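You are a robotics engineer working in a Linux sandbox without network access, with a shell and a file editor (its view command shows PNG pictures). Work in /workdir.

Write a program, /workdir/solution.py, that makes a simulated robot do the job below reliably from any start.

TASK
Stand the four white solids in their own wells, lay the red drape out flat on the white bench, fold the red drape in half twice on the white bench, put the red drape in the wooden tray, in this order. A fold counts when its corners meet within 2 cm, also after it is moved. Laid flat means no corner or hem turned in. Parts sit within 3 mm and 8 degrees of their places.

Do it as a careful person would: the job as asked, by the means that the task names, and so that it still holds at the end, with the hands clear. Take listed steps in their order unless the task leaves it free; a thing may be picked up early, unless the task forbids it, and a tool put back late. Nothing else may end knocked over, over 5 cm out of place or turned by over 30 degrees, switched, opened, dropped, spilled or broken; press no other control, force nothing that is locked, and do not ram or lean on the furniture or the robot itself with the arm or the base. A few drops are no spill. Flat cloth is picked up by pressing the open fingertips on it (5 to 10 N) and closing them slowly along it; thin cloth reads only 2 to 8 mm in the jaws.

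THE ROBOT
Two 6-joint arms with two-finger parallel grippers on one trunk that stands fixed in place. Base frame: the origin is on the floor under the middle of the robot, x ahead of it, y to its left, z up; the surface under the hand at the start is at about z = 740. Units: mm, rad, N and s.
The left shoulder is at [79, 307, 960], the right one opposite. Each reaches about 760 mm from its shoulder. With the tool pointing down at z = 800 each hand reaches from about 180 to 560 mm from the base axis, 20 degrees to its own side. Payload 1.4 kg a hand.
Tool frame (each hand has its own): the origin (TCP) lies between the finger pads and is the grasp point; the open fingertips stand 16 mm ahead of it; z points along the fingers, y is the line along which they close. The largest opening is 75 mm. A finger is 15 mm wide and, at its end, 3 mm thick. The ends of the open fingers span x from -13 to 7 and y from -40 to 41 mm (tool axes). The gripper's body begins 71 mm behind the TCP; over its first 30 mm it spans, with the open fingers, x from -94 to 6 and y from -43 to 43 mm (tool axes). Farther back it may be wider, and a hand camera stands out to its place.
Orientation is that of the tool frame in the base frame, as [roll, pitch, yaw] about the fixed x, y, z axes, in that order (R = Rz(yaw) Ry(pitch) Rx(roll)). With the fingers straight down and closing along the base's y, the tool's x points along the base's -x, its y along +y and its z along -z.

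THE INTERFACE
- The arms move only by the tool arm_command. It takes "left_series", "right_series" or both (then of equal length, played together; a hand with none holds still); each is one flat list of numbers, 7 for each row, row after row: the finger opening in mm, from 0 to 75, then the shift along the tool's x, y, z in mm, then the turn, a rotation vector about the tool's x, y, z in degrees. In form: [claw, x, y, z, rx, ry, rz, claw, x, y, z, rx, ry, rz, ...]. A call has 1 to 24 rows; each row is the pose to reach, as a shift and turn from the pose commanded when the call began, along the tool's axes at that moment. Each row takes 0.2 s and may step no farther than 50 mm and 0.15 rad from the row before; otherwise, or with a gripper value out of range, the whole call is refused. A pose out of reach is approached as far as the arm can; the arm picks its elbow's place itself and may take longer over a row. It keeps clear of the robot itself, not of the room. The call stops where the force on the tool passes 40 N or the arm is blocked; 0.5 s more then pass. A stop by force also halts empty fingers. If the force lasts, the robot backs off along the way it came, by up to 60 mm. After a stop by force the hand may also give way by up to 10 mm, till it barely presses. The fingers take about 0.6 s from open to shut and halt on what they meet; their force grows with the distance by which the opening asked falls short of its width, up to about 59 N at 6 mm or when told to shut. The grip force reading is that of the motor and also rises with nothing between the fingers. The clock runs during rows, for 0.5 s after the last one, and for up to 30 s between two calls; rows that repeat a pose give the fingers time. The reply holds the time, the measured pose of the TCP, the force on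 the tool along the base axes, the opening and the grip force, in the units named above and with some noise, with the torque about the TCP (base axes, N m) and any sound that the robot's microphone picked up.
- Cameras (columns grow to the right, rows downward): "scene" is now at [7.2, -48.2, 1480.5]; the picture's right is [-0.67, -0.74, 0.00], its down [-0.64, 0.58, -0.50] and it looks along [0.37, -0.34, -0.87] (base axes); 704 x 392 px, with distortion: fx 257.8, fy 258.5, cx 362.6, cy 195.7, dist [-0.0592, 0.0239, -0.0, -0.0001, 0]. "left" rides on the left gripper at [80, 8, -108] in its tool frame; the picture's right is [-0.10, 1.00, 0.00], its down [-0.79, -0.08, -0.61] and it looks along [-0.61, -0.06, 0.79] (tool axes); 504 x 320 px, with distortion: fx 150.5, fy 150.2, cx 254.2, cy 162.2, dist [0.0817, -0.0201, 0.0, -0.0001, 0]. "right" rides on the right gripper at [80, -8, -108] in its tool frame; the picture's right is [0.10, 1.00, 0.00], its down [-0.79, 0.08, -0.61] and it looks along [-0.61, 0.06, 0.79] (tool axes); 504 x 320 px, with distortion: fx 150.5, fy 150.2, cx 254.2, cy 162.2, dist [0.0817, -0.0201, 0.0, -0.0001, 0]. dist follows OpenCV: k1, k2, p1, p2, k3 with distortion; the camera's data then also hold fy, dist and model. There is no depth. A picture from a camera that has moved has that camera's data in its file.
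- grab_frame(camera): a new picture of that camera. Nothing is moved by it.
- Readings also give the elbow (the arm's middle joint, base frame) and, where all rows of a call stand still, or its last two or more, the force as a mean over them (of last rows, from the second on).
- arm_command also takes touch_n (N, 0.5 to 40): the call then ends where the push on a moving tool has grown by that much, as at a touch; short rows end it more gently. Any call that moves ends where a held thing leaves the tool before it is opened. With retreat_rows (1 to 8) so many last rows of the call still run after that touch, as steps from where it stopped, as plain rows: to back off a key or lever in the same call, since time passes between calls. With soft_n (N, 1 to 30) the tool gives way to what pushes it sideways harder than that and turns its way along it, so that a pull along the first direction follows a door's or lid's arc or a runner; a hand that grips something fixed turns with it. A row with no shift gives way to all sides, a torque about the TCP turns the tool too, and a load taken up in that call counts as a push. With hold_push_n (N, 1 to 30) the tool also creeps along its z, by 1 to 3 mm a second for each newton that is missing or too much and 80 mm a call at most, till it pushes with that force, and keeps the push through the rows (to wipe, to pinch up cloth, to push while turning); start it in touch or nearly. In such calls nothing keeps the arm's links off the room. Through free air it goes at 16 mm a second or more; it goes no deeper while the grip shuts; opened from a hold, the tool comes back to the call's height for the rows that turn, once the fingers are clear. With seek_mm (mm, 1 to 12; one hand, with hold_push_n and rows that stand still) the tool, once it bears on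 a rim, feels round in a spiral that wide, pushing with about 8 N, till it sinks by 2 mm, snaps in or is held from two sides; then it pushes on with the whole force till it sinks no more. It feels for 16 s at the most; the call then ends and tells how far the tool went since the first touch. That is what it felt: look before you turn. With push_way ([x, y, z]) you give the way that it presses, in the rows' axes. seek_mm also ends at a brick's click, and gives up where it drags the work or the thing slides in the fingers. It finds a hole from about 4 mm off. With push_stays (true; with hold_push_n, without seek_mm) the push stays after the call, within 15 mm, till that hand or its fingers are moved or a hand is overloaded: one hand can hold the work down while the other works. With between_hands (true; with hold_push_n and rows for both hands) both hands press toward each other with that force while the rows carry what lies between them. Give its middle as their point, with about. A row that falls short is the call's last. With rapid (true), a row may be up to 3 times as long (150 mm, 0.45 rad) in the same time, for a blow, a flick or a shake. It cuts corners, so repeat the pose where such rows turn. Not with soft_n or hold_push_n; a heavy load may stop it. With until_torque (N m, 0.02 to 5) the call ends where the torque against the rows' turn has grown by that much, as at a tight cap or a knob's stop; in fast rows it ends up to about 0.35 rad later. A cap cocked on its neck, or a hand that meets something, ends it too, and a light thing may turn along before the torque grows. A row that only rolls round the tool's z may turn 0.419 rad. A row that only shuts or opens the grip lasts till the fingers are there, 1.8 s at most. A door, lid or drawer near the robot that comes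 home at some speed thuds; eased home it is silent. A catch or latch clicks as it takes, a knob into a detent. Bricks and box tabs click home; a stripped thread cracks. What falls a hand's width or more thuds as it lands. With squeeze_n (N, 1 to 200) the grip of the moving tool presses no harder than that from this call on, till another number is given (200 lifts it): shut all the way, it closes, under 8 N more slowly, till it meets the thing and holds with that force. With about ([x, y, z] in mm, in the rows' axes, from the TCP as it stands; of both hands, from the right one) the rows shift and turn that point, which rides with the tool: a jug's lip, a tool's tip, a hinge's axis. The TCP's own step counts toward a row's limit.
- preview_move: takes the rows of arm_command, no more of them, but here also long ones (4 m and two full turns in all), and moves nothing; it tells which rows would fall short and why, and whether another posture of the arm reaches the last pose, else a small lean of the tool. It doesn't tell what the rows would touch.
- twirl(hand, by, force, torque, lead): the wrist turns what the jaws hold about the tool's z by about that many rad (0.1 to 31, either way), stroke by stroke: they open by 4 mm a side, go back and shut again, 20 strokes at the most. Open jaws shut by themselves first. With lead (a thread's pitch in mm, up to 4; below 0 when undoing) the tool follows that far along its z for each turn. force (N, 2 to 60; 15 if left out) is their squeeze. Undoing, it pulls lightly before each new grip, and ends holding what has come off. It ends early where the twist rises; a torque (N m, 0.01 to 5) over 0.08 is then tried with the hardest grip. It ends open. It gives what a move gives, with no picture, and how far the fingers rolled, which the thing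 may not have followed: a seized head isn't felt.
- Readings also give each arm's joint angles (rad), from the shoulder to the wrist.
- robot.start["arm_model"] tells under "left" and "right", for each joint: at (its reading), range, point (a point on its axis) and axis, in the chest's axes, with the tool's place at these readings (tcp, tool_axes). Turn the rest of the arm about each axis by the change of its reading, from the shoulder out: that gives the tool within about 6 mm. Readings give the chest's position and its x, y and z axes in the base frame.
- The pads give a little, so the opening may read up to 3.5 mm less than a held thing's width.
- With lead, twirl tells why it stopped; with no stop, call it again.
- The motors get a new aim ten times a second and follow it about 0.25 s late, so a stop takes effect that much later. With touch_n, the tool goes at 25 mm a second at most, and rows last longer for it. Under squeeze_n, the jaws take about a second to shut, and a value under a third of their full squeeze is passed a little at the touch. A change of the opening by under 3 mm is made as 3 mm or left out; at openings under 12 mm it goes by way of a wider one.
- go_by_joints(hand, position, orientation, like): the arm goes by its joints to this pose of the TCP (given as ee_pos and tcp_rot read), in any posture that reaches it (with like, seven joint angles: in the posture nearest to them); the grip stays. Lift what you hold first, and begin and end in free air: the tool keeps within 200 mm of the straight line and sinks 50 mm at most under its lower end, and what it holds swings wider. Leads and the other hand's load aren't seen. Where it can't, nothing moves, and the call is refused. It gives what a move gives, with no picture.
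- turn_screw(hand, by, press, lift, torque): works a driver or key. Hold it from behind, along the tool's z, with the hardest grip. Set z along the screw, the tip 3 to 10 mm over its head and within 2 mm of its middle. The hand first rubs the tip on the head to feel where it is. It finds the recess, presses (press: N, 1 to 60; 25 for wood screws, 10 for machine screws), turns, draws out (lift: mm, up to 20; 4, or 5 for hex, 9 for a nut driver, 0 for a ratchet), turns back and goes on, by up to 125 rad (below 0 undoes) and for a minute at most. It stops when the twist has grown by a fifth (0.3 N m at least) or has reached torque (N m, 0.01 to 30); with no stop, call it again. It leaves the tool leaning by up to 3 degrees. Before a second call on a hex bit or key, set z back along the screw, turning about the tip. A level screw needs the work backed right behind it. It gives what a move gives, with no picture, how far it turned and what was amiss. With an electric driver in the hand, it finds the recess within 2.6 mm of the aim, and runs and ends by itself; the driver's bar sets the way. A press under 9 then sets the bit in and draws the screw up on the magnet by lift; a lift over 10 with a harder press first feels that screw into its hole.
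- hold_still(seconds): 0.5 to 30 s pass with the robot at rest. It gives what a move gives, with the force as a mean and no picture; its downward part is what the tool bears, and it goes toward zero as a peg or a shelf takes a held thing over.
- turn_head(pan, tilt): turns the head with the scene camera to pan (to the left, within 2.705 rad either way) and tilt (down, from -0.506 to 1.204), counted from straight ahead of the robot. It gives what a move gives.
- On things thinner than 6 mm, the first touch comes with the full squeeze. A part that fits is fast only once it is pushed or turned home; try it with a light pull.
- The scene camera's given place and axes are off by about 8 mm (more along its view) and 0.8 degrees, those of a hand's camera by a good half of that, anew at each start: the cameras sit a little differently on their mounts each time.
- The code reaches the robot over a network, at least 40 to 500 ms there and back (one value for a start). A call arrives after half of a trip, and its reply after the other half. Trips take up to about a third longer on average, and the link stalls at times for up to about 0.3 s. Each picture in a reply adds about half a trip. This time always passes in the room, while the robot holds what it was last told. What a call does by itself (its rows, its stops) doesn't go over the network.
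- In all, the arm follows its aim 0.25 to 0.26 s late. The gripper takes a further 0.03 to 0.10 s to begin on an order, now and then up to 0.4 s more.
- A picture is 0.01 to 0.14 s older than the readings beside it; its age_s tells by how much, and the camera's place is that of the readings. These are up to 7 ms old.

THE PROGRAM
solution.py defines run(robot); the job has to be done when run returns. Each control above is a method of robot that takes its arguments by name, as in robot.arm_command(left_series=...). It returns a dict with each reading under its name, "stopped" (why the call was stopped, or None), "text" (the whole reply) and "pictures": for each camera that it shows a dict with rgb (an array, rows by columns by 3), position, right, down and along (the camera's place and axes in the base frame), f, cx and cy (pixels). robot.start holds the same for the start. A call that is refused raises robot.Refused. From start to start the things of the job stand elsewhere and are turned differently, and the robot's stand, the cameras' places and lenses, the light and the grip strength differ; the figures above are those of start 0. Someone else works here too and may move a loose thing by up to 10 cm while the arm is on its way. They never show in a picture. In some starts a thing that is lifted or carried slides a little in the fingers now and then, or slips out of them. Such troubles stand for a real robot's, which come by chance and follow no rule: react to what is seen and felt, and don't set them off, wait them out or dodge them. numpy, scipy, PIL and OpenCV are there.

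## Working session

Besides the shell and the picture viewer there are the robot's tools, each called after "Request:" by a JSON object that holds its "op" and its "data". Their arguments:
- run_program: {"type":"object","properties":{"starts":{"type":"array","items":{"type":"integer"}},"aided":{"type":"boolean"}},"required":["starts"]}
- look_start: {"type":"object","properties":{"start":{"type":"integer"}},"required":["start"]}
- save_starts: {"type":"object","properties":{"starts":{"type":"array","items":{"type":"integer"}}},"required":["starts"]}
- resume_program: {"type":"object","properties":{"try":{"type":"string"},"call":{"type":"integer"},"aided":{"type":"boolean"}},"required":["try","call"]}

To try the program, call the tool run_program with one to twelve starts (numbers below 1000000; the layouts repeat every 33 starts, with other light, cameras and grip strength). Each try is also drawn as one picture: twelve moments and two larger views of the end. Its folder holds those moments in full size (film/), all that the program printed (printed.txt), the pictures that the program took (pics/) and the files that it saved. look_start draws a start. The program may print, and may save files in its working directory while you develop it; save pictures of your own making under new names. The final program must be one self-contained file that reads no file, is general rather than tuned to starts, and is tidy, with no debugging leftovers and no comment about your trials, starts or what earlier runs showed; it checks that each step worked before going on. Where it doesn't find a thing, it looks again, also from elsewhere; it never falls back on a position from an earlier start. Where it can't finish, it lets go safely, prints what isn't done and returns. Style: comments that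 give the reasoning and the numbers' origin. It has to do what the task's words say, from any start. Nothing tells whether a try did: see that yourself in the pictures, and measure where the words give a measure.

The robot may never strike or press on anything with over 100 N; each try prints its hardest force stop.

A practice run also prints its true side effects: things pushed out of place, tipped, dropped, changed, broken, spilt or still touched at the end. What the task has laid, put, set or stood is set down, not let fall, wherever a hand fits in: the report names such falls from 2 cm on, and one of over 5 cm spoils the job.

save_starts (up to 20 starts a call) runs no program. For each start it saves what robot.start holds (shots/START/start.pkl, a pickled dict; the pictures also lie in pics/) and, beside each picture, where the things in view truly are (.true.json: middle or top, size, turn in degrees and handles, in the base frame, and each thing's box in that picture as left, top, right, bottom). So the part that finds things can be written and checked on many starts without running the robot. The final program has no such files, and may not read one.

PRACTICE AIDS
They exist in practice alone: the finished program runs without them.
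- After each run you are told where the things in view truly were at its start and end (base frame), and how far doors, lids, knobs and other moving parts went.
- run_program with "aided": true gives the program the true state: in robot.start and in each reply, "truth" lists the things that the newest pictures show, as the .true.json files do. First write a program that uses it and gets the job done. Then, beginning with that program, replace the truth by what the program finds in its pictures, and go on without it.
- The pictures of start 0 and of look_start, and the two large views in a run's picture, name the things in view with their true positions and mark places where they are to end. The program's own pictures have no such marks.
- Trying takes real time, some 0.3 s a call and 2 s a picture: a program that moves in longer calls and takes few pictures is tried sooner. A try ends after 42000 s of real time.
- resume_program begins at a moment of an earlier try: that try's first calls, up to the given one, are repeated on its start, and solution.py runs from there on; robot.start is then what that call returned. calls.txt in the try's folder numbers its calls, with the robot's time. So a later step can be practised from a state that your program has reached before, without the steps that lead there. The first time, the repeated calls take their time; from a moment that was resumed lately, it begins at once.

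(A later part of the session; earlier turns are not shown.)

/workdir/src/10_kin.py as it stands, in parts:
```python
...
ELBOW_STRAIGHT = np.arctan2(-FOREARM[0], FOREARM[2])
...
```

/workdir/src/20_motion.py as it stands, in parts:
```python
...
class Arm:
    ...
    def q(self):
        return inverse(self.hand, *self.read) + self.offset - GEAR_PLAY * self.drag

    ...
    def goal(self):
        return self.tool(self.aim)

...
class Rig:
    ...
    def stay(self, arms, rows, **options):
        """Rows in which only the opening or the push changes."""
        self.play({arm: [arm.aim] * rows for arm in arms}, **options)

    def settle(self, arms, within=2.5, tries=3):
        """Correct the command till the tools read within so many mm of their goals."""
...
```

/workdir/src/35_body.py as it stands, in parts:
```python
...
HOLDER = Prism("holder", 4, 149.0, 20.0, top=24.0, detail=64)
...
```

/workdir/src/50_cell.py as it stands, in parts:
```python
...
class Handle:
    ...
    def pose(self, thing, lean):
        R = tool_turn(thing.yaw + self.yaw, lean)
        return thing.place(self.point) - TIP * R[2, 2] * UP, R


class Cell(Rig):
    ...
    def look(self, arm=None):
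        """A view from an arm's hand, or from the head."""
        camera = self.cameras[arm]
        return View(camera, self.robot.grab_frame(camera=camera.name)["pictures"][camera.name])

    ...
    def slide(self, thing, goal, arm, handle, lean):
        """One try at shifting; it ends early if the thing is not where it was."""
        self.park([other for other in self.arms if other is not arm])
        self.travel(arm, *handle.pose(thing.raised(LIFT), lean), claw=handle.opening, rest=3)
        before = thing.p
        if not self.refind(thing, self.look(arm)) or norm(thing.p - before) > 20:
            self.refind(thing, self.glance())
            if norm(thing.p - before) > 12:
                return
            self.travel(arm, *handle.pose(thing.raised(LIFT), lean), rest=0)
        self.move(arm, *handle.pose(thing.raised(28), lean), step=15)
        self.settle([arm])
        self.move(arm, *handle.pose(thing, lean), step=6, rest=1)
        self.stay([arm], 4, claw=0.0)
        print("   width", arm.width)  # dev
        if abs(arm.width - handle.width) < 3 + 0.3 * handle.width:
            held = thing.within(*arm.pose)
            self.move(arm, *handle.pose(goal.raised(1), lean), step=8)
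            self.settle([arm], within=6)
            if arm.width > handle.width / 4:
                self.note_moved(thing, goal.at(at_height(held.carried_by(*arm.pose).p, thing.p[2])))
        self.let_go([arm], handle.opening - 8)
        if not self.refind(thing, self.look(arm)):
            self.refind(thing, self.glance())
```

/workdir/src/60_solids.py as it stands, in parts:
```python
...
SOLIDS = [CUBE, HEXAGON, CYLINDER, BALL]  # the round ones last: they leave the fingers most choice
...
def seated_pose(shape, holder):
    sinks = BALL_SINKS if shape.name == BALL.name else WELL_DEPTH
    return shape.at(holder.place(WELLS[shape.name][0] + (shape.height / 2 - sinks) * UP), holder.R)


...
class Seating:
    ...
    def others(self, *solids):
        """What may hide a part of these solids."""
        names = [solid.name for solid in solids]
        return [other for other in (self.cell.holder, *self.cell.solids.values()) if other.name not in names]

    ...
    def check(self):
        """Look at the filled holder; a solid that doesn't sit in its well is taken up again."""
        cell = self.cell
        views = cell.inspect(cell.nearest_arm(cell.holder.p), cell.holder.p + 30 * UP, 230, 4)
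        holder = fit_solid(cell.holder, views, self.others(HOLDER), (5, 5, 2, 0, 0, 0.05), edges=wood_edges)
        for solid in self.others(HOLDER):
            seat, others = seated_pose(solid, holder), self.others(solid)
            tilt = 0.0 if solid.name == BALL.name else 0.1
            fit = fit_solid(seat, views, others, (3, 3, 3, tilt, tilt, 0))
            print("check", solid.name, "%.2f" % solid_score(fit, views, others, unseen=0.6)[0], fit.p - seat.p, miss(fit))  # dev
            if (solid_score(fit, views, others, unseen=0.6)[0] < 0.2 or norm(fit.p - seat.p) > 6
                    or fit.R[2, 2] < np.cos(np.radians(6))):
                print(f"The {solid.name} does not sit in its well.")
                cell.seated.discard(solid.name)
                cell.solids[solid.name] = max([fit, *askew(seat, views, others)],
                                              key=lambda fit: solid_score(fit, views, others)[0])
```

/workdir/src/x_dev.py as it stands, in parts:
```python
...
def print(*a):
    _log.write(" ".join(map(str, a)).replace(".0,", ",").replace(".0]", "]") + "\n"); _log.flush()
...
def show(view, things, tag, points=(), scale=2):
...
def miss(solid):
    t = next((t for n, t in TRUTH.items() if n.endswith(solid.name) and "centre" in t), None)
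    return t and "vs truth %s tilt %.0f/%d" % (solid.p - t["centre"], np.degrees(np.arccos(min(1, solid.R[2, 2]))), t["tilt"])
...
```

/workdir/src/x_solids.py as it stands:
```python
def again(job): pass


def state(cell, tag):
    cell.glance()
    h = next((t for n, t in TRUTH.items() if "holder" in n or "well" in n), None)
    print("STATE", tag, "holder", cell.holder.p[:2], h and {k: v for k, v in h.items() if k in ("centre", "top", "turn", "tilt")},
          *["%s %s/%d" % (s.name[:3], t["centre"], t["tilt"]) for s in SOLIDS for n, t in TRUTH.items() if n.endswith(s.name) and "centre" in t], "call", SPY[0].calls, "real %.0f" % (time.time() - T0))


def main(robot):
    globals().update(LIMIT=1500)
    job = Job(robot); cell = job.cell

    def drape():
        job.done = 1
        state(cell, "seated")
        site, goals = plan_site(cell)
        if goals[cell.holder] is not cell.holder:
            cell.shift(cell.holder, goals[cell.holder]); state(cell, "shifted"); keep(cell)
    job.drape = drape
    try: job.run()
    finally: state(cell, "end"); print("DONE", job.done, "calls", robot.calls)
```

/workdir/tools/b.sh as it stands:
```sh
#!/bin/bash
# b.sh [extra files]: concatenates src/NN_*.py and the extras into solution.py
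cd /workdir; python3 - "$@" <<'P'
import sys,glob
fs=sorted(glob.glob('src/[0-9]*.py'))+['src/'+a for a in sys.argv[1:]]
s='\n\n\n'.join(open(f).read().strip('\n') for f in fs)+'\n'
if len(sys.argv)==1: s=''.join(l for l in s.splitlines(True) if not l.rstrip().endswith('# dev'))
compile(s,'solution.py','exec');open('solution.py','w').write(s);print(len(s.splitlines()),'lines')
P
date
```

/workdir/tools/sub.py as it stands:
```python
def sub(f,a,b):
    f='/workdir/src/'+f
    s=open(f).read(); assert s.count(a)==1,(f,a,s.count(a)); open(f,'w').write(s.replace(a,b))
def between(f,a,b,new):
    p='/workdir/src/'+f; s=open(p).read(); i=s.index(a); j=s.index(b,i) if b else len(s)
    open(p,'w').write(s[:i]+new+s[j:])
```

```bash
cd /workdir; cat src/45_find_solids.py; sed -n 1,140p src/35_body.py
```

```text
# -------------------------------------------------------- finding the solids
# White on a white bench, the solids show only by their shading. A pose is
# therefore judged by how well its edges lie along edges in several views.

LEAN_ON_BOARD = np.radians(15)  # the tilt of a solid with one side of its foot on the board


def edge_evidence(view, blur):
    """Per pixel: an edge's doubled direction and clearness, a colour no solid has, free sight."""
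    if blur not in view.evidence:
        image = cv2.GaussianBlur(np.log(view.colour + 0.3), (0, 0), blur)
        gx, gy = (cv2.Sobel(image, -1, i, 1 - i, scale=1 / 8) for i in (1, 0))
        xx, yy, xy = (gx * gx).mean(2), (gy * gy).mean(2), (gx * gy).mean(2)
        # Weak edges count as much as strong ones, unless they are grain or a strong one's flank.
        scale = 0.5 * (xx + yy + cv2.GaussianBlur(xx + yy, (0, 0), 2 * blur)) + 0.008 ** 2
        coloured = view.wood | view.red | view.blue | (view.grey < 0.15)
        layers = (xx - yy) / scale, 2 * xy / scale, 0.8 * coloured + 0.2 * ~view.white, view.open
        view.evidence[blur] = np.float32(np.dstack(layers) * view.open[..., None])
    return view.evidence[blur]


def seen_edges(solid, view, others, outline_only=False):
    points, along, out = solid.edges(view.p, outline_only) @ solid.R.T
    points += solid.p
    free = (points - view.p) @ view.R[:, 2] > 20
    for other in others:
        free &= ~other.hides(view.p, points)
    return points[free], *view.normals(points[free], along[free], out[free])


def solid_score(solid, views, others=(), shifts=np.zeros((1, 3)), blur=0.6, unseen=0.0):
    """How well the solid fits at each shift: about 0 by chance, 1 for clear edges all round.

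    The less the views show of it, the nearer the score comes to unseen.
    """
    total, count = 8.0 * len(views) * unseen, 8.0 * len(views)
    for view in views:
        points, _, normal = seen_edges(solid, view, others)
        if len(points):
            uv = view.pixel(np.float32((points - view.p) @ view.R) + np.float32(shifts @ view.R)[:, None])
            evidence = edge_evidence(view, blur)
            on, within = sample(evidence, uv), sample(evidence, uv - np.float32(2.5 * normal))
            nx, ny = normal.T
            total = total + on[..., 0] @ (nx * nx - ny * ny) + on[..., 1] @ (2 * nx * ny)
            total = total - 1.5 * within[..., 2].sum(1)
            count = count + on[..., 3].sum(1)
    return total / count * np.ones(len(shifts))


def any_edges(solid, view, others, reach):
    """A solid's edge points, their normals in a view, the way to the nearest edges, and weights."""
    points, uv, normal = seen_edges(solid, view, others)
    if len(points):
        distance, strength = view.seek_edges(uv, normal, None, reach)
        yield points, normal, distance, sample(view.open, uv) * strength / (strength + 0.03)


def wood_edges(thing, view, others, reach):
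    """Like any_edges, but for the holder or the tray."""
    for match in wood_matches(view, thing, reach):
        points, free = thing.place(match.points), np.ones(len(match.points), bool)
        for other in others:
            free &= ~other.hides(view.p, points)
        yield points, match.normal, -match.misses(), 1.0 * free


def fit_solid(solid, views, others=(), spread=(15, 15, 4, 0, 0, 0.3), reaches=(4, 3, 3, 2, 2, 2),
              axes=np.eye(3), edges=any_edges):
    """The solid drawn onto the nearest edges; spread says how freely it may shift and turn in axes."""
    start, freedom, x = solid, np.kron(np.eye(2), axes) * spread, np.zeros(6)
    for reach in reaches:
        hessian, gradient = np.eye(6), -x
        for view in views:
            for points, normal, distance, weight in edges(solid, view, others, reach):
                weight = weight / (1 + (3 * distance / reach) ** 2)
                pull = (view.project(points + np.eye(3)[:, None]) - view.project(points)) * normal
                rows = np.hstack([pull.sum(2).T, np.cross(points - solid.p, pull.sum(2).T)]) @ freedom
                hessian += rows.T @ (weight[:, None] * rows)
                gradient = gradient + rows.T @ (weight * distance)
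        x = x + np.linalg.solve(hessian, gradient)
        shift, turn = np.split(freedom @ x, 2)
        solid = start.at(start.p + shift, turn_matrix(turn) @ start.R)
    return solid


def refind_wood(thing, view, others):
    """The holder or the tray as a view shows it, also if it was moved; None if it isn't seen."""
    def fitted(p, yaw):
        fit = fit_solid(thing.at(at_height(p, thing.rest_z), rz(yaw)), [view], others,
                        (15, 15, 1, 0.004, 0.004, 0.2), (7, 5, 4, 3, 2, 2), edges=wood_edges)
        _, _, distance, weight = next(wood_edges(fit, view, others, 2))
        uv = seen_edges(fit, view, others, outline_only=True)[1]
        visible = sample(view.open & ~view.red, uv).sum() if len(uv) else 0
        return weight @ (abs(distance) < 1.2) / (visible + 10), fit

    share, fit = fitted(thing.p, thing.yaw)
    if share < 0.55:
        wood, bare = (from_above(view, mask, thing.rest_z) for mask in (view.wood, view.white))
        wood[norm((MAP - thing.p)[..., :2]) > thing.across * 0.7 + 120] = 0
        found = find_square(thing, wood - bare / 4, -wood)[0]
        again = fitted(found.p, thing.yaw + wrap(found.yaw - thing.yaw, np.pi / 2))
        if again[0] > share + 0.05:
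            share, fit = again
    print("   refind", thing.name, "%.2f" % share, miss(fit))  # dev
    return fit if share > 0.33 else None


def resting_turns(shape):
    """The ways that a shape can rest on something level, with the height of its middle."""
    yaws = [0.0] if shape.round else np.radians(np.arange(0, 360 / shape.sides, 15))
    turns = [(rz(yaw), shape.height / 2) for yaw in yaws]
    if shape.height > shape.across:
        turns += [(rz(yaw) @ rx(np.pi / 2), shape.across / 2) for yaw in np.radians(np.arange(0, 180, 15))]
    return turns


def rough_poses(shape, views, centre, radius, floors, others, count=8):
    """The best few resting poses on a 5 mm grid round centre, at those heights above the bench."""
    cells = np.mgrid[-40:41:5, -40:41:5, 0:1].reshape(3, -1).T
    n = np.ceil((radius - 40) / 85)
    tiles = [t for t in np.mgrid[-n:n + 1, -n:n + 1, 0:1].reshape(3, -1).T * 85 if norm(t) < radius + 30]
    found = []
    for (R, height), tile, floor in itertools.product(resting_turns(shape), tiles, floors):
        # Half the board's thickness is near enough for both the bench and the board.
        solid = shape.at(at_height(centre + tile, BENCH_Z + floor + BOARD.height / 2 + height), R)
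        scores = solid_score(solid, views, shifts=cells, blur=1.2)
        for other in others:
            scores -= other.gap(solid.p + cells) < 15
        found += [(scores[i], solid.at(solid.p + cells[i])) for i in np.argsort(-scores)[:3]]
    best = []
    for _, solid in sorted(found, key=lambda pair: -pair[0]):
        if all(norm(solid.p - b.p) > 12 or abs(solid.R[:, 2] @ b.R[:, 2]) < 0.7 for b in best):
            best.append(solid)
            if len(best) == count:
                break
    return best


def fitted_poses(solid, views, others=()):
    """Scored fits that begin at a rough pose, level or leaning any way over the board's edge."""
    fit = fit_solid(solid, views, others)
    fits = [(solid_score(fit, views, others)[0], fit)]
    if solid.R[2, 2] > 0.9 and solid.name != BALL.name:
        for way in np.radians(np.arange(0, 360, 60)):
            R = turn_matrix(LEAN_ON_BOARD * level(way)) @ solid.R
            leaning = solid.at(solid.p + 0.35 * solid.height * (UP - R[:, 2]), R)
            fit = fit_solid(leaning, views, others, (15, 15, 3, 0.2, 0.2, 0.3))
            if abs(np.arccos(fit.R[2, 2]) - LEAN_ON_BOARD) < np.radians(7):
                fits.append((solid_score(fit, views, others)[0] - 0.02, fit))
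    return fits


def find_solids(shapes, views, centre, radius, floors, others):
    """The best set of poses, one for each shape and none inside another, with their scores."""
    options = []
    for shape in shapes:
        rough = rough_poses(shape, views, centre, radius, floors, others)
        options.append([max(fitted_poses(r, views, others), key=lambda pair: pair[0]) for r in rough])

    def merit(choice):
        clashes = sum(norm(a[1].p - b[1].p) < 40 for a, b in itertools.combinations(choice, 2))
        return sum(score for score, _ in choice) - clashes

    return max(itertools.product(*options), key=merit)
# -------------------------------------------------------------- rigid things

def polygon(sides, across):
    """Corners of a regular polygon; a hexagon has two on its x axis, a square none."""
    angles = 2 * np.pi * (np.arange(sides) + (0.5 if sides == 4 else 0.0)) / sides
    return np.array([level(a) for a in angles]) * across / 2 / np.cos(np.pi / sides)


def rim(corners, count):
    """About count points round a level polygon, with its direction and outward normal there."""
    each = int(np.ceil(count / len(corners)))
    sides = np.roll(corners, -1, 0) - corners
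    parts = 0.05 + 0.9 * (np.arange(each) + 0.5) / each
    points = (corners[:, None] + parts[:, None] * sides[:, None]).reshape(-1, 3)
    along = np.repeat(unit(sides), each, 0)
    return np.array([points, along, np.cross(along, UP)])


class Prism:
    """A prism round its own z axis, with its middle at p and turned by R."""

    def __init__(self, name, sides, across, height, top=0.0, detail=24, length=None):
        self.name, self.sides, self.across, self.height = name, sides, across, height
        self.round = sides > 6
        self.rest_z = BENCH_Z + top - height / 2
        self.p, self.R = self.rest_z * UP, np.eye(3)
        outline = polygon(sides, across) * [1, (length or across) / across, 1]
        self.corners = np.vstack([outline + s * height / 2 * UP for s in (1, -1)])
        middles, _, self.faces = rim(outline, sides)
        self.depths = norm(middles)
        # Edge points, each with its direction and the normals of the faces that meet there.
        table = [(p + s * height / 2 * UP, along, out, s * UP)
                 for s in (1, -1) for p, along, out in zip(*rim(outline, detail))]
        rims = len(table)
        table += [(corner + t * height * UP, UP, self.faces[i], self.faces[i - 1])
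                  for i, corner in enumerate(outline) for t in (-0.36, -0.12, 0.12, 0.36)]
        self.table = np.array(table).transpose(1, 0, 2)
        self.sharp = (np.arange(len(table)) < rims) | (not self.round)

    def at(self, p, R=None):
        """A copy in another pose."""
        other = copy.copy(self)
        other.p, other.R = np.asarray(p, float), self.R if R is None else R
        return other

    def place(self, points):
        return self.p + points @ self.R.T

    def within(self, p, R):
        """This pose counted in a frame; carried_by undoes it."""
        return self.at((self.p - p) @ R, R.T @ self.R)

    def carried_by(self, p, R):
        return self.at(p + R @ self.p, R @ self.R)

    def carrier(self, goal):
        """The pose of the frame that carries this to goal."""
        R = goal.R @ self.R.T
        return goal.p - R @ self.p, R

    def raised(self, height):
        return self.at(self.p + height * UP)

    @property
    def yaw(self):
        return heading(self.R[:, 0])

    def twins(self):
        """The poses that look the same, but for those with the z axis pointing down."""
        turns = [self.R @ rx(flip) @ rz(2 * np.pi * k / self.sides)
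                 for flip in (0, np.pi) for k in range(self.sides)]
        return [self.at(self.p, R) for R in turns if R[2, 2] > -0.5]

    def edges(self, eye, outline_only=False):
        """Points, directions and outward sides, in own axes, of the edges seen from eye."""
        points, along, one, other = self.table
        sight = (eye - self.p) @ self.R - points
        a, b = (sight * one).sum(1) > 0, (sight * other).sum(1) > 0
        seen = (a != b) | (a & self.sharp & (not outline_only))
        return np.array([points, along, one + other])[:, seen]

    def gap(self, points):
        """About how far points lie outside, below zero inside."""
        local = (points - self.p) @ self.R
        side = (local @ self.faces.T - self.depths).max(-1)
        end = abs(local[..., 2]) - self.height / 2
        return np.where((side > 0) & (end > 0), np.hypot(side, end), np.maximum(side, end))

    def hides(self, eye, points):
        """Whether this stands between eye and each of the points."""
        normals = np.vstack([self.faces, UP, -UP]) @ self.R.T
        depths = np.append(self.depths, [self.height / 2] * 2) + 1
        # The line of sight is inside from the last face that it enters to the first that it leaves.
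        before, after = (eye - self.p) @ normals.T - depths, (points - self.p) @ normals.T - depths
        crossing = before / np.where(before == after, 1e-9, before - after)
        enters = np.where(before >= after, crossing, 0).max(-1)
        return np.maximum(enters, 0) < np.where(before < after, crossing, 1).min(-1)


class Ball(Prism):
    def __init__(self, name, across):
        super().__init__(name, 32, across, across)
        self.corners = np.vstack([polygon(12, 0.966 * across * np.cos(a)) + across / 2 * np.sin(a) * UP
                                  for a in np.linspace(-np.pi / 2, np.pi / 2, 7)])

    def twins(self):
        return [self.at(self.p, rz(yaw) @ ry(-lean)) for yaw in np.radians(np.arange(0, 360, 15))
                for lean in np.radians(np.arange(-40, 56, 8))]

    def edges(self, eye, outline_only=False):
        sight = (eye - self.p) @ self.R
        axis, sine = unit(sight), min(self.across / 2 / norm(sight), 0.9)
        side = unit(np.cross(axis, np.eye(3)[np.argmin(abs(axis))]))
        out = self.faces[:, :2] @ [side, np.cross(axis, side)]
        points = self.across / 2 * (sine * axis + np.sqrt(1 - sine ** 2) * out)
        return np.array([points, np.cross(axis, out), out])

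    def gap(self, points):
        return norm(points - self.p) - self.across / 2

    def hides(self, eye, points):
        sight = points - eye
        nearest = np.clip(sight @ (self.p - eye) / (sight ** 2).sum(-1), 0, 1)
        return self.gap(eye + nearest[:, None] * sight) < 1


# Sizes of the things, as measured. The wells are given by their place in the
# holder's own axes and their outline; all but the ball's leave 1 mm a side.
CUBE, HEXAGON = Prism("cube", 4, 44.0, 44.0), Prism("six-sided prism", 6, 44.0, 62.0)
CYLINDER, BALL = Prism("cylinder", 24, 48.0, 70.0), Ball("ball", 48.0)
HOLDER = Prism("holder", 4, 149.0, 20.0, top=24.0, detail=64)
TRAY = Prism("tray", 4, 277.0, 24.0, top=28.0, detail=96)
TRAY_WALL = Prism("wall", 4, 5.0, 24.0, length=277.0)
BOARD = Prism("board", 4, 155.0, 8.0, top=8.0)
BENCH = Prism("bench", 4, 680.0, 0.1, detail=160, length=1180.0)  # its x points to the wall
WELLS = {name: (np.array([x, y, HOLDER.height / 2]), polygon(sides, across))
         for name, x, y, sides, across in [
             (CUBE.name, -38, -38, 4, 46.0), (HEXAGON.name, 38, 38, 6, 46.0),
             (CYLINDER.name, -38, 38, 24, 50.0), (BALL.name, 38, -38, 24, 34.0)]}
WELL_RIMS = np.hstack([rim(centre + outline, 24) for centre, outline in WELLS.values()])
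```

```bash
cd /workdir; cp -r src old/src_169pre; cd tools; python3 - <<'EOF'
from sub import sub
sub('50_cell.py','''        print("   width", arm.width)  # dev
''','''        print("   width", arm.width, "off", arm.pose[0] - arm.goal[0], "force", arm.force, "elbow %.2f" % (arm.q[2] - ELBOW_STRAIGHT), miss(thing))  # dev
''')
sub('50_cell.py','''            self.settle([arm], within=6)
''','''            print("   slid", arm.width, "off", arm.pose[0] - arm.goal[0], "force", arm.force)  # dev
            self.settle([arm], within=6)
            print("   settled", arm.width, "off", arm.pose[0] - arm.goal[0], "force", arm.force)  # dev
''')
sub('50_cell.py','''        self.stay([arm], 4, claw=0.0)
''','''        self.stay([arm], 4, claw=0.0)
        show(self.look(arm), [thing], "grip")  # dev
''')
sub('60_solids.py','''        for solid in self.others(HOLDER):
            seat, others''','''        [show(v, [holder] + [seated_pose(s, holder) for s in SOLIDS], "check%d" % i) for i, v in enumerate(views)]  # dev
        for solid in self.others(HOLDER):
            seat, others''')
EOF
cd ..; tools/b.sh x_dev.py x_solids.py; df -h /workdir | tail -1
```

```text
3473 lines
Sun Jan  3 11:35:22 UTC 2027
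/dev/vda        252G   18G   64G  22% /
```

Request:
{"op": "run_program", "data": {"starts": [210,202,207,205,165,181,185,189,195,177,169,172], "aided": true}}

```text
start 210: the program ran to its end; ended at 766 s after 355 calls; force stops 0; side effects: none; picture: runs/169_start210/film.png
truly, at the start (base frame, mm): wooden holder middle [694.0, -6.0, 752.0], turned -88.0 degrees; white cube middle [471.0, 70.0, 770.0], turned 42.0 degrees; white cylinder middle [548.0, 86.0, 783.0], turned 43.0 degrees; white six-sided prism middle [617.0, 148.0, 776.0], turned 62.0 degrees; white ball middle [525.0, 169.0, 774.0], turned -136.0 degrees; red drape middle [408.0, -255.0, 760.0], its own corners [[449.0, -245.0, 741.0], [424.0, -126.0, 741.0], [361.0, -336.0, 741.0], [459.0, -386.0, 741.0]], 25% lying open; white bench top [485.0, -287.0, 740.0], turned 45.0 degrees; wooden tray middle [138.0, -466.0, 754.0], turned -143.0 degrees; parts board middle [523.0, 111.0, 747.0], turned -136.0 degrees
truly, at the end (base frame, mm): wooden holder middle [673.0, -28.0, 752.0], turned -89.0 degrees; white cube middle [634.0, 10.0, 770.0], turned 2.0 degrees; white cylinder middle [710.0, 12.0, 783.0], turned 17.0 degrees; white six-sided prism middle [711.0, -64.0, 779.0], turned -28.0 degrees; white ball middle [636.0, -66.0, 781.0], turned -179.0 degrees; red drape middle [408.0, -255.0, 760.0], its own corners [[449.0, -245.0, 741.0], [421.0, -124.0, 741.0], [361.0, -336.0, 741.0], [459.0, -386.0, 741.0]], 25% lying open; drape tray top [138.0, -466.0, 745.0], turned -143.0 degrees; wooden tray middle [138.0, -466.0, 754.0], turned -143.0 degrees

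start 202: the program ran to its end; ended at 610 s after 314 calls; force stops 0; side effects: none; picture: runs/169_start202/film.png
truly, at the start (base frame, mm): wooden holder middle [675.0, -124.0, 752.0], turned -144.0 degrees; white cube middle [500.0, 125.0, 770.0], turned -140.0 degrees; white cylinder middle [552.0, 65.0, 783.0], turned -140.0 degrees; white six-sided prism middle [616.0, 119.0, 779.0], turned -140.0 degrees; white ball middle [564.0, 180.0, 774.0], turned -140.0 degrees; red drape middle [442.0, -210.0, 760.0], its own corners [[471.0, -201.0, 743.0], [428.0, -83.0, 741.0], [404.0, -267.0, 741.0], [458.0, -322.0, 741.0]], 24% lying open; white bench top [485.0, -287.0, 740.0], turned 45.0 degrees; wooden tray middle [97.0, -487.0, 754.0], turned -133.0 degrees; parts board middle [558.0, 122.0, 747.0], turned -140.0 degrees
truly, at the end (base frame, mm): wooden holder middle [676.0, -118.0, 752.0], turned -147.0 degrees; white cube middle [688.0, -65.0, 770.0], turned -148.0 degrees; white cylinder middle [729.0, -128.0, 783.0], turned -144.0 degrees; white six-sided prism middle [665.0, -170.0, 779.0], turned -84.0 degrees; white ball middle [624.0, -106.0, 781.0], turned -95.0 degrees; red drape middle [442.0, -210.0, 760.0], its own corners [[471.0, -201.0, 743.0], [428.0, -83.0, 741.0], [404.0, -267.0, 741.0], [458.0, -322.0, 741.0]], 24% lying open; white bench top [485.0, -287.0, 740.0], turned 45.0 degrees; drape tray top [97.0, -487.0, 745.0], turned -133.0 degrees; wooden tray middle [97.0, -487.0, 754.0], turned -133.0 degrees

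start 207: the program ran to its end; ended at 389 s after 216 calls; force stops 0; side effects: none; picture: runs/169_start207/film.png
truly, at the start (base frame, mm): wooden holder middle [477.0, 417.0, 752.0], turned -177.0 degrees; white cube middle [301.0, 442.0, 770.0], turned -180.0 degrees; white cylinder middle [270.0, 332.0, 764.0], turned 174.0 degrees; white six-sided prism middle [282.0, 503.0, 779.0], turned -89.0 degrees; white ball middle [202.0, 502.0, 774.0], turned -89.0 degrees; red drape middle [388.0, 149.0, 761.0], its own corners [[428.0, 183.0, 741.0], [303.0, 241.0, 741.0], [376.0, 89.0, 741.0], [492.0, 74.0, 741.0]], 22% lying open; white bench top [496.0, 140.0, 740.0], turned 90.0 degrees; drape tray top [376.0, -105.0, 745.0], turned -85.0 degrees; parts board middle [242.0, 460.0, 747.0], turned -89.0 degrees; wooden tray middle [376.0, -105.0, 754.0], turned -85.0 degrees
truly, at the end (base frame, mm): wooden holder middle [476.0, 417.0, 752.0], turned -176.0 degrees; white cube middle [510.0, 459.0, 770.0], turned 4.0 degrees; white cylinder middle [517.0, 382.0, 783.0], turned -76.0 degrees; white six-sided prism middle [440.0, 378.0, 779.0], turned -116.0 degrees; white ball middle [435.0, 453.0, 781.0], turned -164.0 degrees; red drape middle [388.0, 149.0, 761.0], its own corners [[428.0, 183.0, 741.0], [303.0, 241.0, 741.0], [376.0, 89.0, 741.0], [492.0, 74.0, 741.0]], 22% lying open; white bench top [496.0, 140.0, 740.0], turned 90.0 degrees; drape tray top [376.0, -105.0, 745.0], turned -85.0 degrees; parts board middle [241.0, 460.0, 747.0], turned -88.0 degrees

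start 205: the program ran to its end; ended at 539 s after 247 calls; force stops 0; side effects: none; picture: runs/169_start205/film.png
truly, at the start (base frame, mm): wooden holder middle [627.0, -114.0, 752.0], turned 38.0 degrees; white cube middle [450.0, 145.0, 770.0], turned -162.0 degrees; white cylinder middle [475.0, 69.0, 783.0], turned -162.0 degrees; white six-sided prism middle [555.0, 95.0, 779.0], turned -162.0 degrees; white ball middle [530.0, 171.0, 774.0], turned -162.0 degrees; red drape middle [311.0, -259.0, 759.0], its own corners [[362.0, -270.0, 741.0], [337.0, -134.0, 741.0], [288.0, -278.0, 741.0], [317.0, -384.0, 741.0]], 24% lying open; white bench top [414.0, -287.0, 740.0], turned 45.0 degrees; wooden tray middle [82.0, -457.0, 754.0], turned -147.0 degrees; parts board middle [502.0, 120.0, 747.0], turned -162.0 degrees
truly, at the end (base frame, mm): wooden holder middle [629.0, -106.0, 752.0], turned 38.0 degrees; white cube middle [622.0, -160.0, 770.0], turned -140.0 degrees; white cylinder middle [575.0, -100.0, 783.0], turned 174.0 degrees; white six-sided prism middle [636.0, -52.0, 779.0], turned -143.0 degrees; white ball middle [682.0, -113.0, 781.0], turned 141.0 degrees; red drape middle [311.0, -259.0, 759.0], its own corners [[362.0, -270.0, 741.0], [337.0, -134.0, 741.0], [288.0, -278.0, 741.0], [317.0, -384.0, 741.0]], 24% lying open; white bench top [414.0, -287.0, 740.0], turned 45.0 degrees; drape tray top [82.0, -457.0, 745.0], turned -147.0 degrees; wooden tray middle [82.0, -457.0, 754.0], turned -147.0 degrees

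start 165: the program ran to its end; ended at 530 s after 274 calls; force stops 0; side effects: none; picture: runs/169_start165/film.png
truly, at the start (base frame, mm): wooden holder middle [661.0, -85.0, 752.0], turned -14.0 degrees; white cube middle [446.0, 107.0, 770.0], turned -65.0 degrees; white cylinder middle [517.0, 72.0, 783.0], turned -159.0 degrees; white six-sided prism middle [587.0, 165.0, 779.0], turned -21.0 degrees; white ball middle [507.0, 202.0, 774.0], turned -136.0 degrees; red drape middle [317.0, -185.0, 758.0], its own corners [[366.0, -192.0, 741.0], [332.0, -60.0, 741.0], [288.0, -206.0, 748.0], [332.0, -318.0, 741.0]], 23% lying open; white bench top [450.0, -252.0, 740.0], turned 45.0 degrees; wooden tray middle [86.0, -474.0, 754.0], turned -145.0 degrees; parts board middle [504.0, 144.0, 747.0], turned -136.0 degrees
truly, at the end (base frame, mm): wooden holder middle [659.0, -93.0, 752.0], turned -18.0 degrees; white cube middle [611.0, -117.0, 770.0], turned -106.0 degrees; white cylinder middle [634.0, -46.0, 783.0], turned -177.0 degrees; white six-sided prism middle [707.0, -69.0, 779.0], turned -18.0 degrees; white ball middle [683.0, -141.0, 781.0], turned 157.0 degrees; red drape middle [317.0, -185.0, 758.0], its own corners [[366.0, -192.0, 741.0], [332.0, -60.0, 741.0], [288.0, -206.0, 748.0], [332.0, -318.0, 741.0]], 23% lying open; white bench top [450.0, -252.0, 740.0], turned 45.0 degrees; drape tray top [86.0, -474.0, 745.0], turned -145.0 degrees; wooden tray middle [86.0, -474.0, 754.0], turned -145.0 degrees

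start 181: the program ran to its end; ended at 682 s after 356 calls; force stops 0; side effects: none; picture: runs/169_start181/film.png
truly, at the start (base frame, mm): wooden holder middle [631.0, -21.0, 752.0], turned 172.0 degrees; white cube middle [394.0, 101.0, 770.0], turned -137.0 degrees; white cylinder middle [422.0, 34.0, 783.0], turned -104.0 degrees; white six-sided prism middle [490.0, 91.0, 779.0], turned -134.0 degrees; white ball middle [455.0, 159.0, 774.0], turned -137.0 degrees; red drape middle [338.0, -218.0, 759.0], its own corners [[376.0, -208.0, 741.0], [336.0, -94.0, 741.0], [301.0, -280.0, 741.0], [411.0, -329.0, 744.0]], 25% lying open; white bench top [414.0, -287.0, 740.0], turned 45.0 degrees; wooden tray middle [46.0, -465.0, 754.0], turned -122.0 degrees; parts board middle [452.0, 101.0, 747.0], turned -137.0 degrees
truly, at the end (base frame, mm): wooden holder middle [621.0, -15.0, 752.0], turned 177.0 degrees; white cube middle [660.0, 20.0, 770.0], turned -93.0 degrees; white cylinder middle [657.0, -55.0, 783.0], turned -103.0 degrees; white six-sided prism middle [581.0, -51.0, 779.0], turned -66.0 degrees; white ball middle [585.0, 25.0, 781.0], turned -140.0 degrees; red drape middle [338.0, -218.0, 759.0], its own corners [[376.0, -208.0, 741.0], [336.0, -94.0, 741.0], [301.0, -280.0, 741.0], [411.0, -329.0, 744.0]], 25% lying open; white bench top [414.0, -287.0, 740.0], turned 45.0 degrees; drape tray top [46.0, -465.0, 745.0], turned -122.0 degrees; wooden tray middle [46.0, -465.0, 754.0], turned -122.0 degrees

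start 185: the program ran to its end; ended at 509 s after 251 calls; force stops 0; side effects: none; picture: runs/169_start185/film.png
truly, at the start (base frame, mm): wooden holder middle [631.0, -84.0, 752.0], turned 132.0 degrees; white cube middle [442.0, 113.0, 770.0], turned -123.0 degrees; white cylinder middle [521.0, 65.0, 783.0], turned -149.0 degrees; white six-sided prism middle [581.0, 191.0, 775.0], turned 76.0 degrees; white ball middle [487.0, 184.0, 774.0], turned -123.0 degrees; red drape middle [388.0, -148.0, 759.0], its own corners [[426.0, -140.0, 741.0], [390.0, -20.0, 741.0], [356.0, -201.0, 741.0], [439.0, -264.0, 741.0]], 23% lying open; white bench top [450.0, -252.0, 740.0], turned 45.0 degrees; wooden tray middle [120.0, -465.0, 754.0], turned -136.0 degrees; parts board middle [498.0, 127.0, 747.0], turned -123.0 degrees
truly, at the end (base frame, mm): wooden holder middle [633.0, -71.0, 752.0], turned 139.0 degrees; white cube middle [686.0, -67.0, 770.0], turned -130.0 degrees; white cylinder middle [637.0, -125.0, 783.0], turned -150.0 degrees; white six-sided prism middle [579.0, -75.0, 779.0], turned 16.0 degrees; white ball middle [629.0, -18.0, 781.0], turned -114.0 degrees; red drape middle [388.0, -148.0, 759.0], its own corners [[426.0, -140.0, 741.0], [390.0, -20.0, 741.0], [356.0, -201.0, 741.0], [439.0, -264.0, 741.0]], 23% lying open; white bench top [450.0, -252.0, 740.0], turned 45.0 degrees; drape tray top [120.0, -465.0, 745.0], turned -136.0 degrees; wooden tray middle [120.0, -465.0, 754.0], turned -136.0 degrees

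start 189: the program ran to its end; ended at 485 s after 270 calls; force stops 0; side effects: none; picture: runs/169_start189/film.png
truly, at the start (base frame, mm): wooden holder middle [662.0, -125.0, 752.0], turned -28.0 degrees; white cube middle [512.0, 66.0, 770.0], turned 73.0 degrees; white cylinder middle [580.0, 27.0, 783.0], turned -96.0 degrees; white six-sided prism middle [602.0, 104.0, 779.0], turned -24.0 degrees; white ball middle [491.0, -37.0, 764.0], turned 113.0 degrees; red drape middle [409.0, -275.0, 758.0], its own corners [[452.0, -277.0, 741.0], [420.0, -153.0, 742.0], [374.0, -276.0, 741.0], [434.0, -417.0, 741.0]], 23% lying open; white bench top [450.0, -323.0, 740.0], turned 45.0 degrees; wooden tray middle [93.0, -464.0, 754.0], turned -133.0 degrees; parts board middle [532.0, 65.0, 747.0], turned -121.0 degrees
truly, at the end (base frame, mm): wooden holder middle [658.0, -114.0, 752.0], turned -23.0 degrees; white cube middle [608.0, -133.0, 770.0], turned 65.0 degrees; white cylinder middle [638.0, -64.0, 783.0], turned -83.0 degrees; white six-sided prism middle [707.0, -94.0, 779.0], turned -83.0 degrees; white ball middle [677.0, -164.0, 781.0], turned 103.0 degrees; red drape middle [409.0, -275.0, 757.0], its own corners [[452.0, -277.0, 741.0], [420.0, -153.0, 742.0], [374.0, -276.0, 741.0], [434.0, -417.0, 741.0]], 23% lying open; white bench top [450.0, -323.0, 740.0], turned 45.0 degrees; drape tray top [93.0, -464.0, 745.0], turned -133.0 degrees; wooden tray middle [93.0, -464.0, 754.0], turned -133.0 degrees

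start 195: the program ran to its end; ended at 510 s after 222 calls; force stops 0; side effects: none; picture: runs/169_start195/film.png
truly, at the start (base frame, mm): wooden holder middle [551.0, -161.0, 752.0], turned -169.0 degrees; white cube middle [384.0, 70.0, 770.0], turned -134.0 degrees; white cylinder middle [426.0, -7.0, 783.0], turned 73.0 degrees; white six-sided prism middle [500.0, 75.0, 779.0], turned -134.0 degrees; white ball middle [442.0, 130.0, 774.0], turned -134.0 degrees; red drape middle [341.0, -213.0, 758.0], its own corners [[382.0, -224.0, 740.0], [352.0, -98.0, 741.0], [299.0, -268.0, 741.0], [371.0, -354.0, 741.0]], 21% lying open; white bench top [379.0, -323.0, 740.0], turned 45.0 degrees; drape tray top [26.0, -510.0, 745.0], turned -137.0 degrees; parts board middle [442.0, 72.0, 747.0], turned -134.0 degrees; wooden tray middle [26.0, -510.0, 754.0], turned -137.0 degrees
truly, at the end (base frame, mm): wooden holder middle [567.0, -175.0, 752.0], turned -174.0 degrees; white cube middle [600.0, -134.0, 770.0], turned -174.0 degrees; white cylinder middle [608.0, -208.0, 783.0], turned 35.0 degrees; white six-sided prism middle [533.0, -217.0, 779.0], turned -50.0 degrees; white ball middle [525.0, -142.0, 781.0], turned 102.0 degrees; red drape middle [340.0, -213.0, 758.0], its own corners [[382.0, -224.0, 740.0], [352.0, -98.0, 741.0], [299.0, -268.0, 741.0], [372.0, -354.0, 741.0]], 21% lying open; white bench top [379.0, -323.0, 740.0], turned 45.0 degrees; drape tray top [26.0, -510.0, 745.0], turned -137.0 degrees; wooden tray middle [26.0, -510.0, 754.0], turned -137.0 degrees

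start 177: the program ran to its end; ended at 644 s after 342 calls; force stops 0; side effects: none; picture: runs/169_start177/film.png
truly, at the start (base frame, mm): wooden holder middle [694.0, -7.0, 752.0], turned -88.0 degrees; white cube middle [471.0, 70.0, 770.0], turned 42.0 degrees; white cylinder middle [548.0, 86.0, 783.0], turned 43.0 degrees; white six-sided prism middle [617.0, 148.0, 776.0], turned 62.0 degrees; white ball middle [525.0, 169.0, 774.0], turned -136.0 degrees; red drape middle [408.0, -255.0, 760.0], its own corners [[449.0, -245.0, 741.0], [424.0, -126.0, 741.0], [361.0, -336.0, 741.0], [458.0, -386.0, 741.0]], 25% lying open; wooden tray middle [138.0, -466.0, 754.0], turned -143.0 degrees; parts board middle [523.0, 111.0, 747.0], turned -136.0 degrees
truly, at the end (base frame, mm): wooden holder middle [673.0, -27.0, 752.0], turned -90.0 degrees; white cube middle [634.0, 12.0, 770.0], turned 0.0 degrees; white cylinder middle [711.0, 11.0, 783.0], turned 25.0 degrees; white six-sided prism middle [711.0, -64.0, 779.0], turned 32.0 degrees; white ball middle [636.0, -65.0, 781.0], turned -157.0 degrees; red drape middle [408.0, -255.0, 760.0], its own corners [[449.0, -245.0, 741.0], [424.0, -126.0, 741.0], [361.0, -336.0, 741.0], [458.0, -386.0, 741.0]], 25% lying open; drape tray top [138.0, -466.0, 745.0], turned -143.0 degrees; wooden tray middle [138.0, -466.0, 754.0], turned -143.0 degrees

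start 169: the program ran to its end; ended at 928 s after 460 calls; force stops 0; side effects: none; picture: runs/169_start169/film.png
truly, at the start (base frame, mm): wooden holder middle [675.0, -124.0, 752.0], turned -144.0 degrees; white cube middle [500.0, 125.0, 770.0], turned -140.0 degrees; white cylinder middle [552.0, 65.0, 783.0], turned -140.0 degrees; white six-sided prism middle [616.0, 119.0, 779.0], turned -140.0 degrees; white ball middle [564.0, 180.0, 774.0], turned -140.0 degrees; red drape middle [442.0, -210.0, 760.0], its own corners [[471.0, -201.0, 743.0], [428.0, -83.0, 741.0], [404.0, -267.0, 741.0], [458.0, -322.0, 741.0]], 24% lying open; white bench top [485.0, -287.0, 740.0], turned 45.0 degrees; wooden tray middle [97.0, -487.0, 754.0], turned -133.0 degrees; parts board middle [558.0, 122.0, 747.0], turned -140.0 degrees
truly, at the end (base frame, mm): wooden holder middle [670.0, -120.0, 752.0], turned -144.0 degrees; white cube middle [677.0, -67.0, 770.0], turned -144.0 degrees; white cylinder middle [724.0, -128.0, 783.0], turned -136.0 degrees; white six-sided prism middle [662.0, -174.0, 779.0], turned -83.0 degrees; white ball middle [617.0, -112.0, 781.0], turned -82.0 degrees; red drape middle [442.0, -210.0, 760.0], its own corners [[471.0, -201.0, 743.0], [428.0, -83.0, 741.0], [404.0, -267.0, 741.0], [458.0, -322.0, 741.0]], 24% lying open; white bench top [485.0, -287.0, 740.0], turned 45.0 degrees; drape tray top [97.0, -487.0, 745.0], turned -133.0 degrees; wooden tray middle [97.0, -487.0, 754.0], turned -133.0 degrees

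start 172: the program ran to its end; ended at 566 s after 244 calls; force stops 0; side effects: none; picture: runs/169_start172/film.png
truly, at the start (base frame, mm): wooden holder middle [627.0, -114.0, 752.0], turned 38.0 degrees; white cube middle [450.0, 145.0, 770.0], turned -162.0 degrees; white cylinder middle [475.0, 69.0, 783.0], turned -162.0 degrees; white six-sided prism middle [555.0, 95.0, 779.0], turned -162.0 degrees; white ball middle [530.0, 171.0, 774.0], turned -162.0 degrees; red drape middle [311.0, -259.0, 759.0], its own corners [[362.0, -270.0, 741.0], [337.0, -134.0, 741.0], [288.0, -278.0, 741.0], [317.0, -384.0, 741.0]], 24% lying open; white bench top [414.0, -287.0, 740.0], turned 45.0 degrees; wooden tray middle [82.0, -457.0, 754.0], turned -147.0 degrees; parts board middle [502.0, 120.0, 747.0], turned -162.0 degrees
truly, at the end (base frame, mm): wooden holder middle [625.0, -107.0, 752.0], turned 38.0 degrees; white cube middle [619.0, -161.0, 770.0], turned -141.0 degrees; white cylinder middle [572.0, -101.0, 783.0], turned 177.0 degrees; white six-sided prism middle [632.0, -54.0, 779.0], turned -142.0 degrees; white ball middle [679.0, -114.0, 781.0], turned 152.0 degrees; red drape middle [311.0, -259.0, 759.0], its own corners [[362.0, -270.0, 741.0], [337.0, -134.0, 741.0], [288.0, -278.0, 741.0], [317.0, -384.0, 741.0]], 24% lying open; white bench top [414.0, -287.0, 740.0], turned 45.0 degrees; drape tray top [82.0, -457.0, 745.0], turned -147.0 degrees; wooden tray middle [82.0, -457.0, 754.0], turned -147.0 degrees
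```

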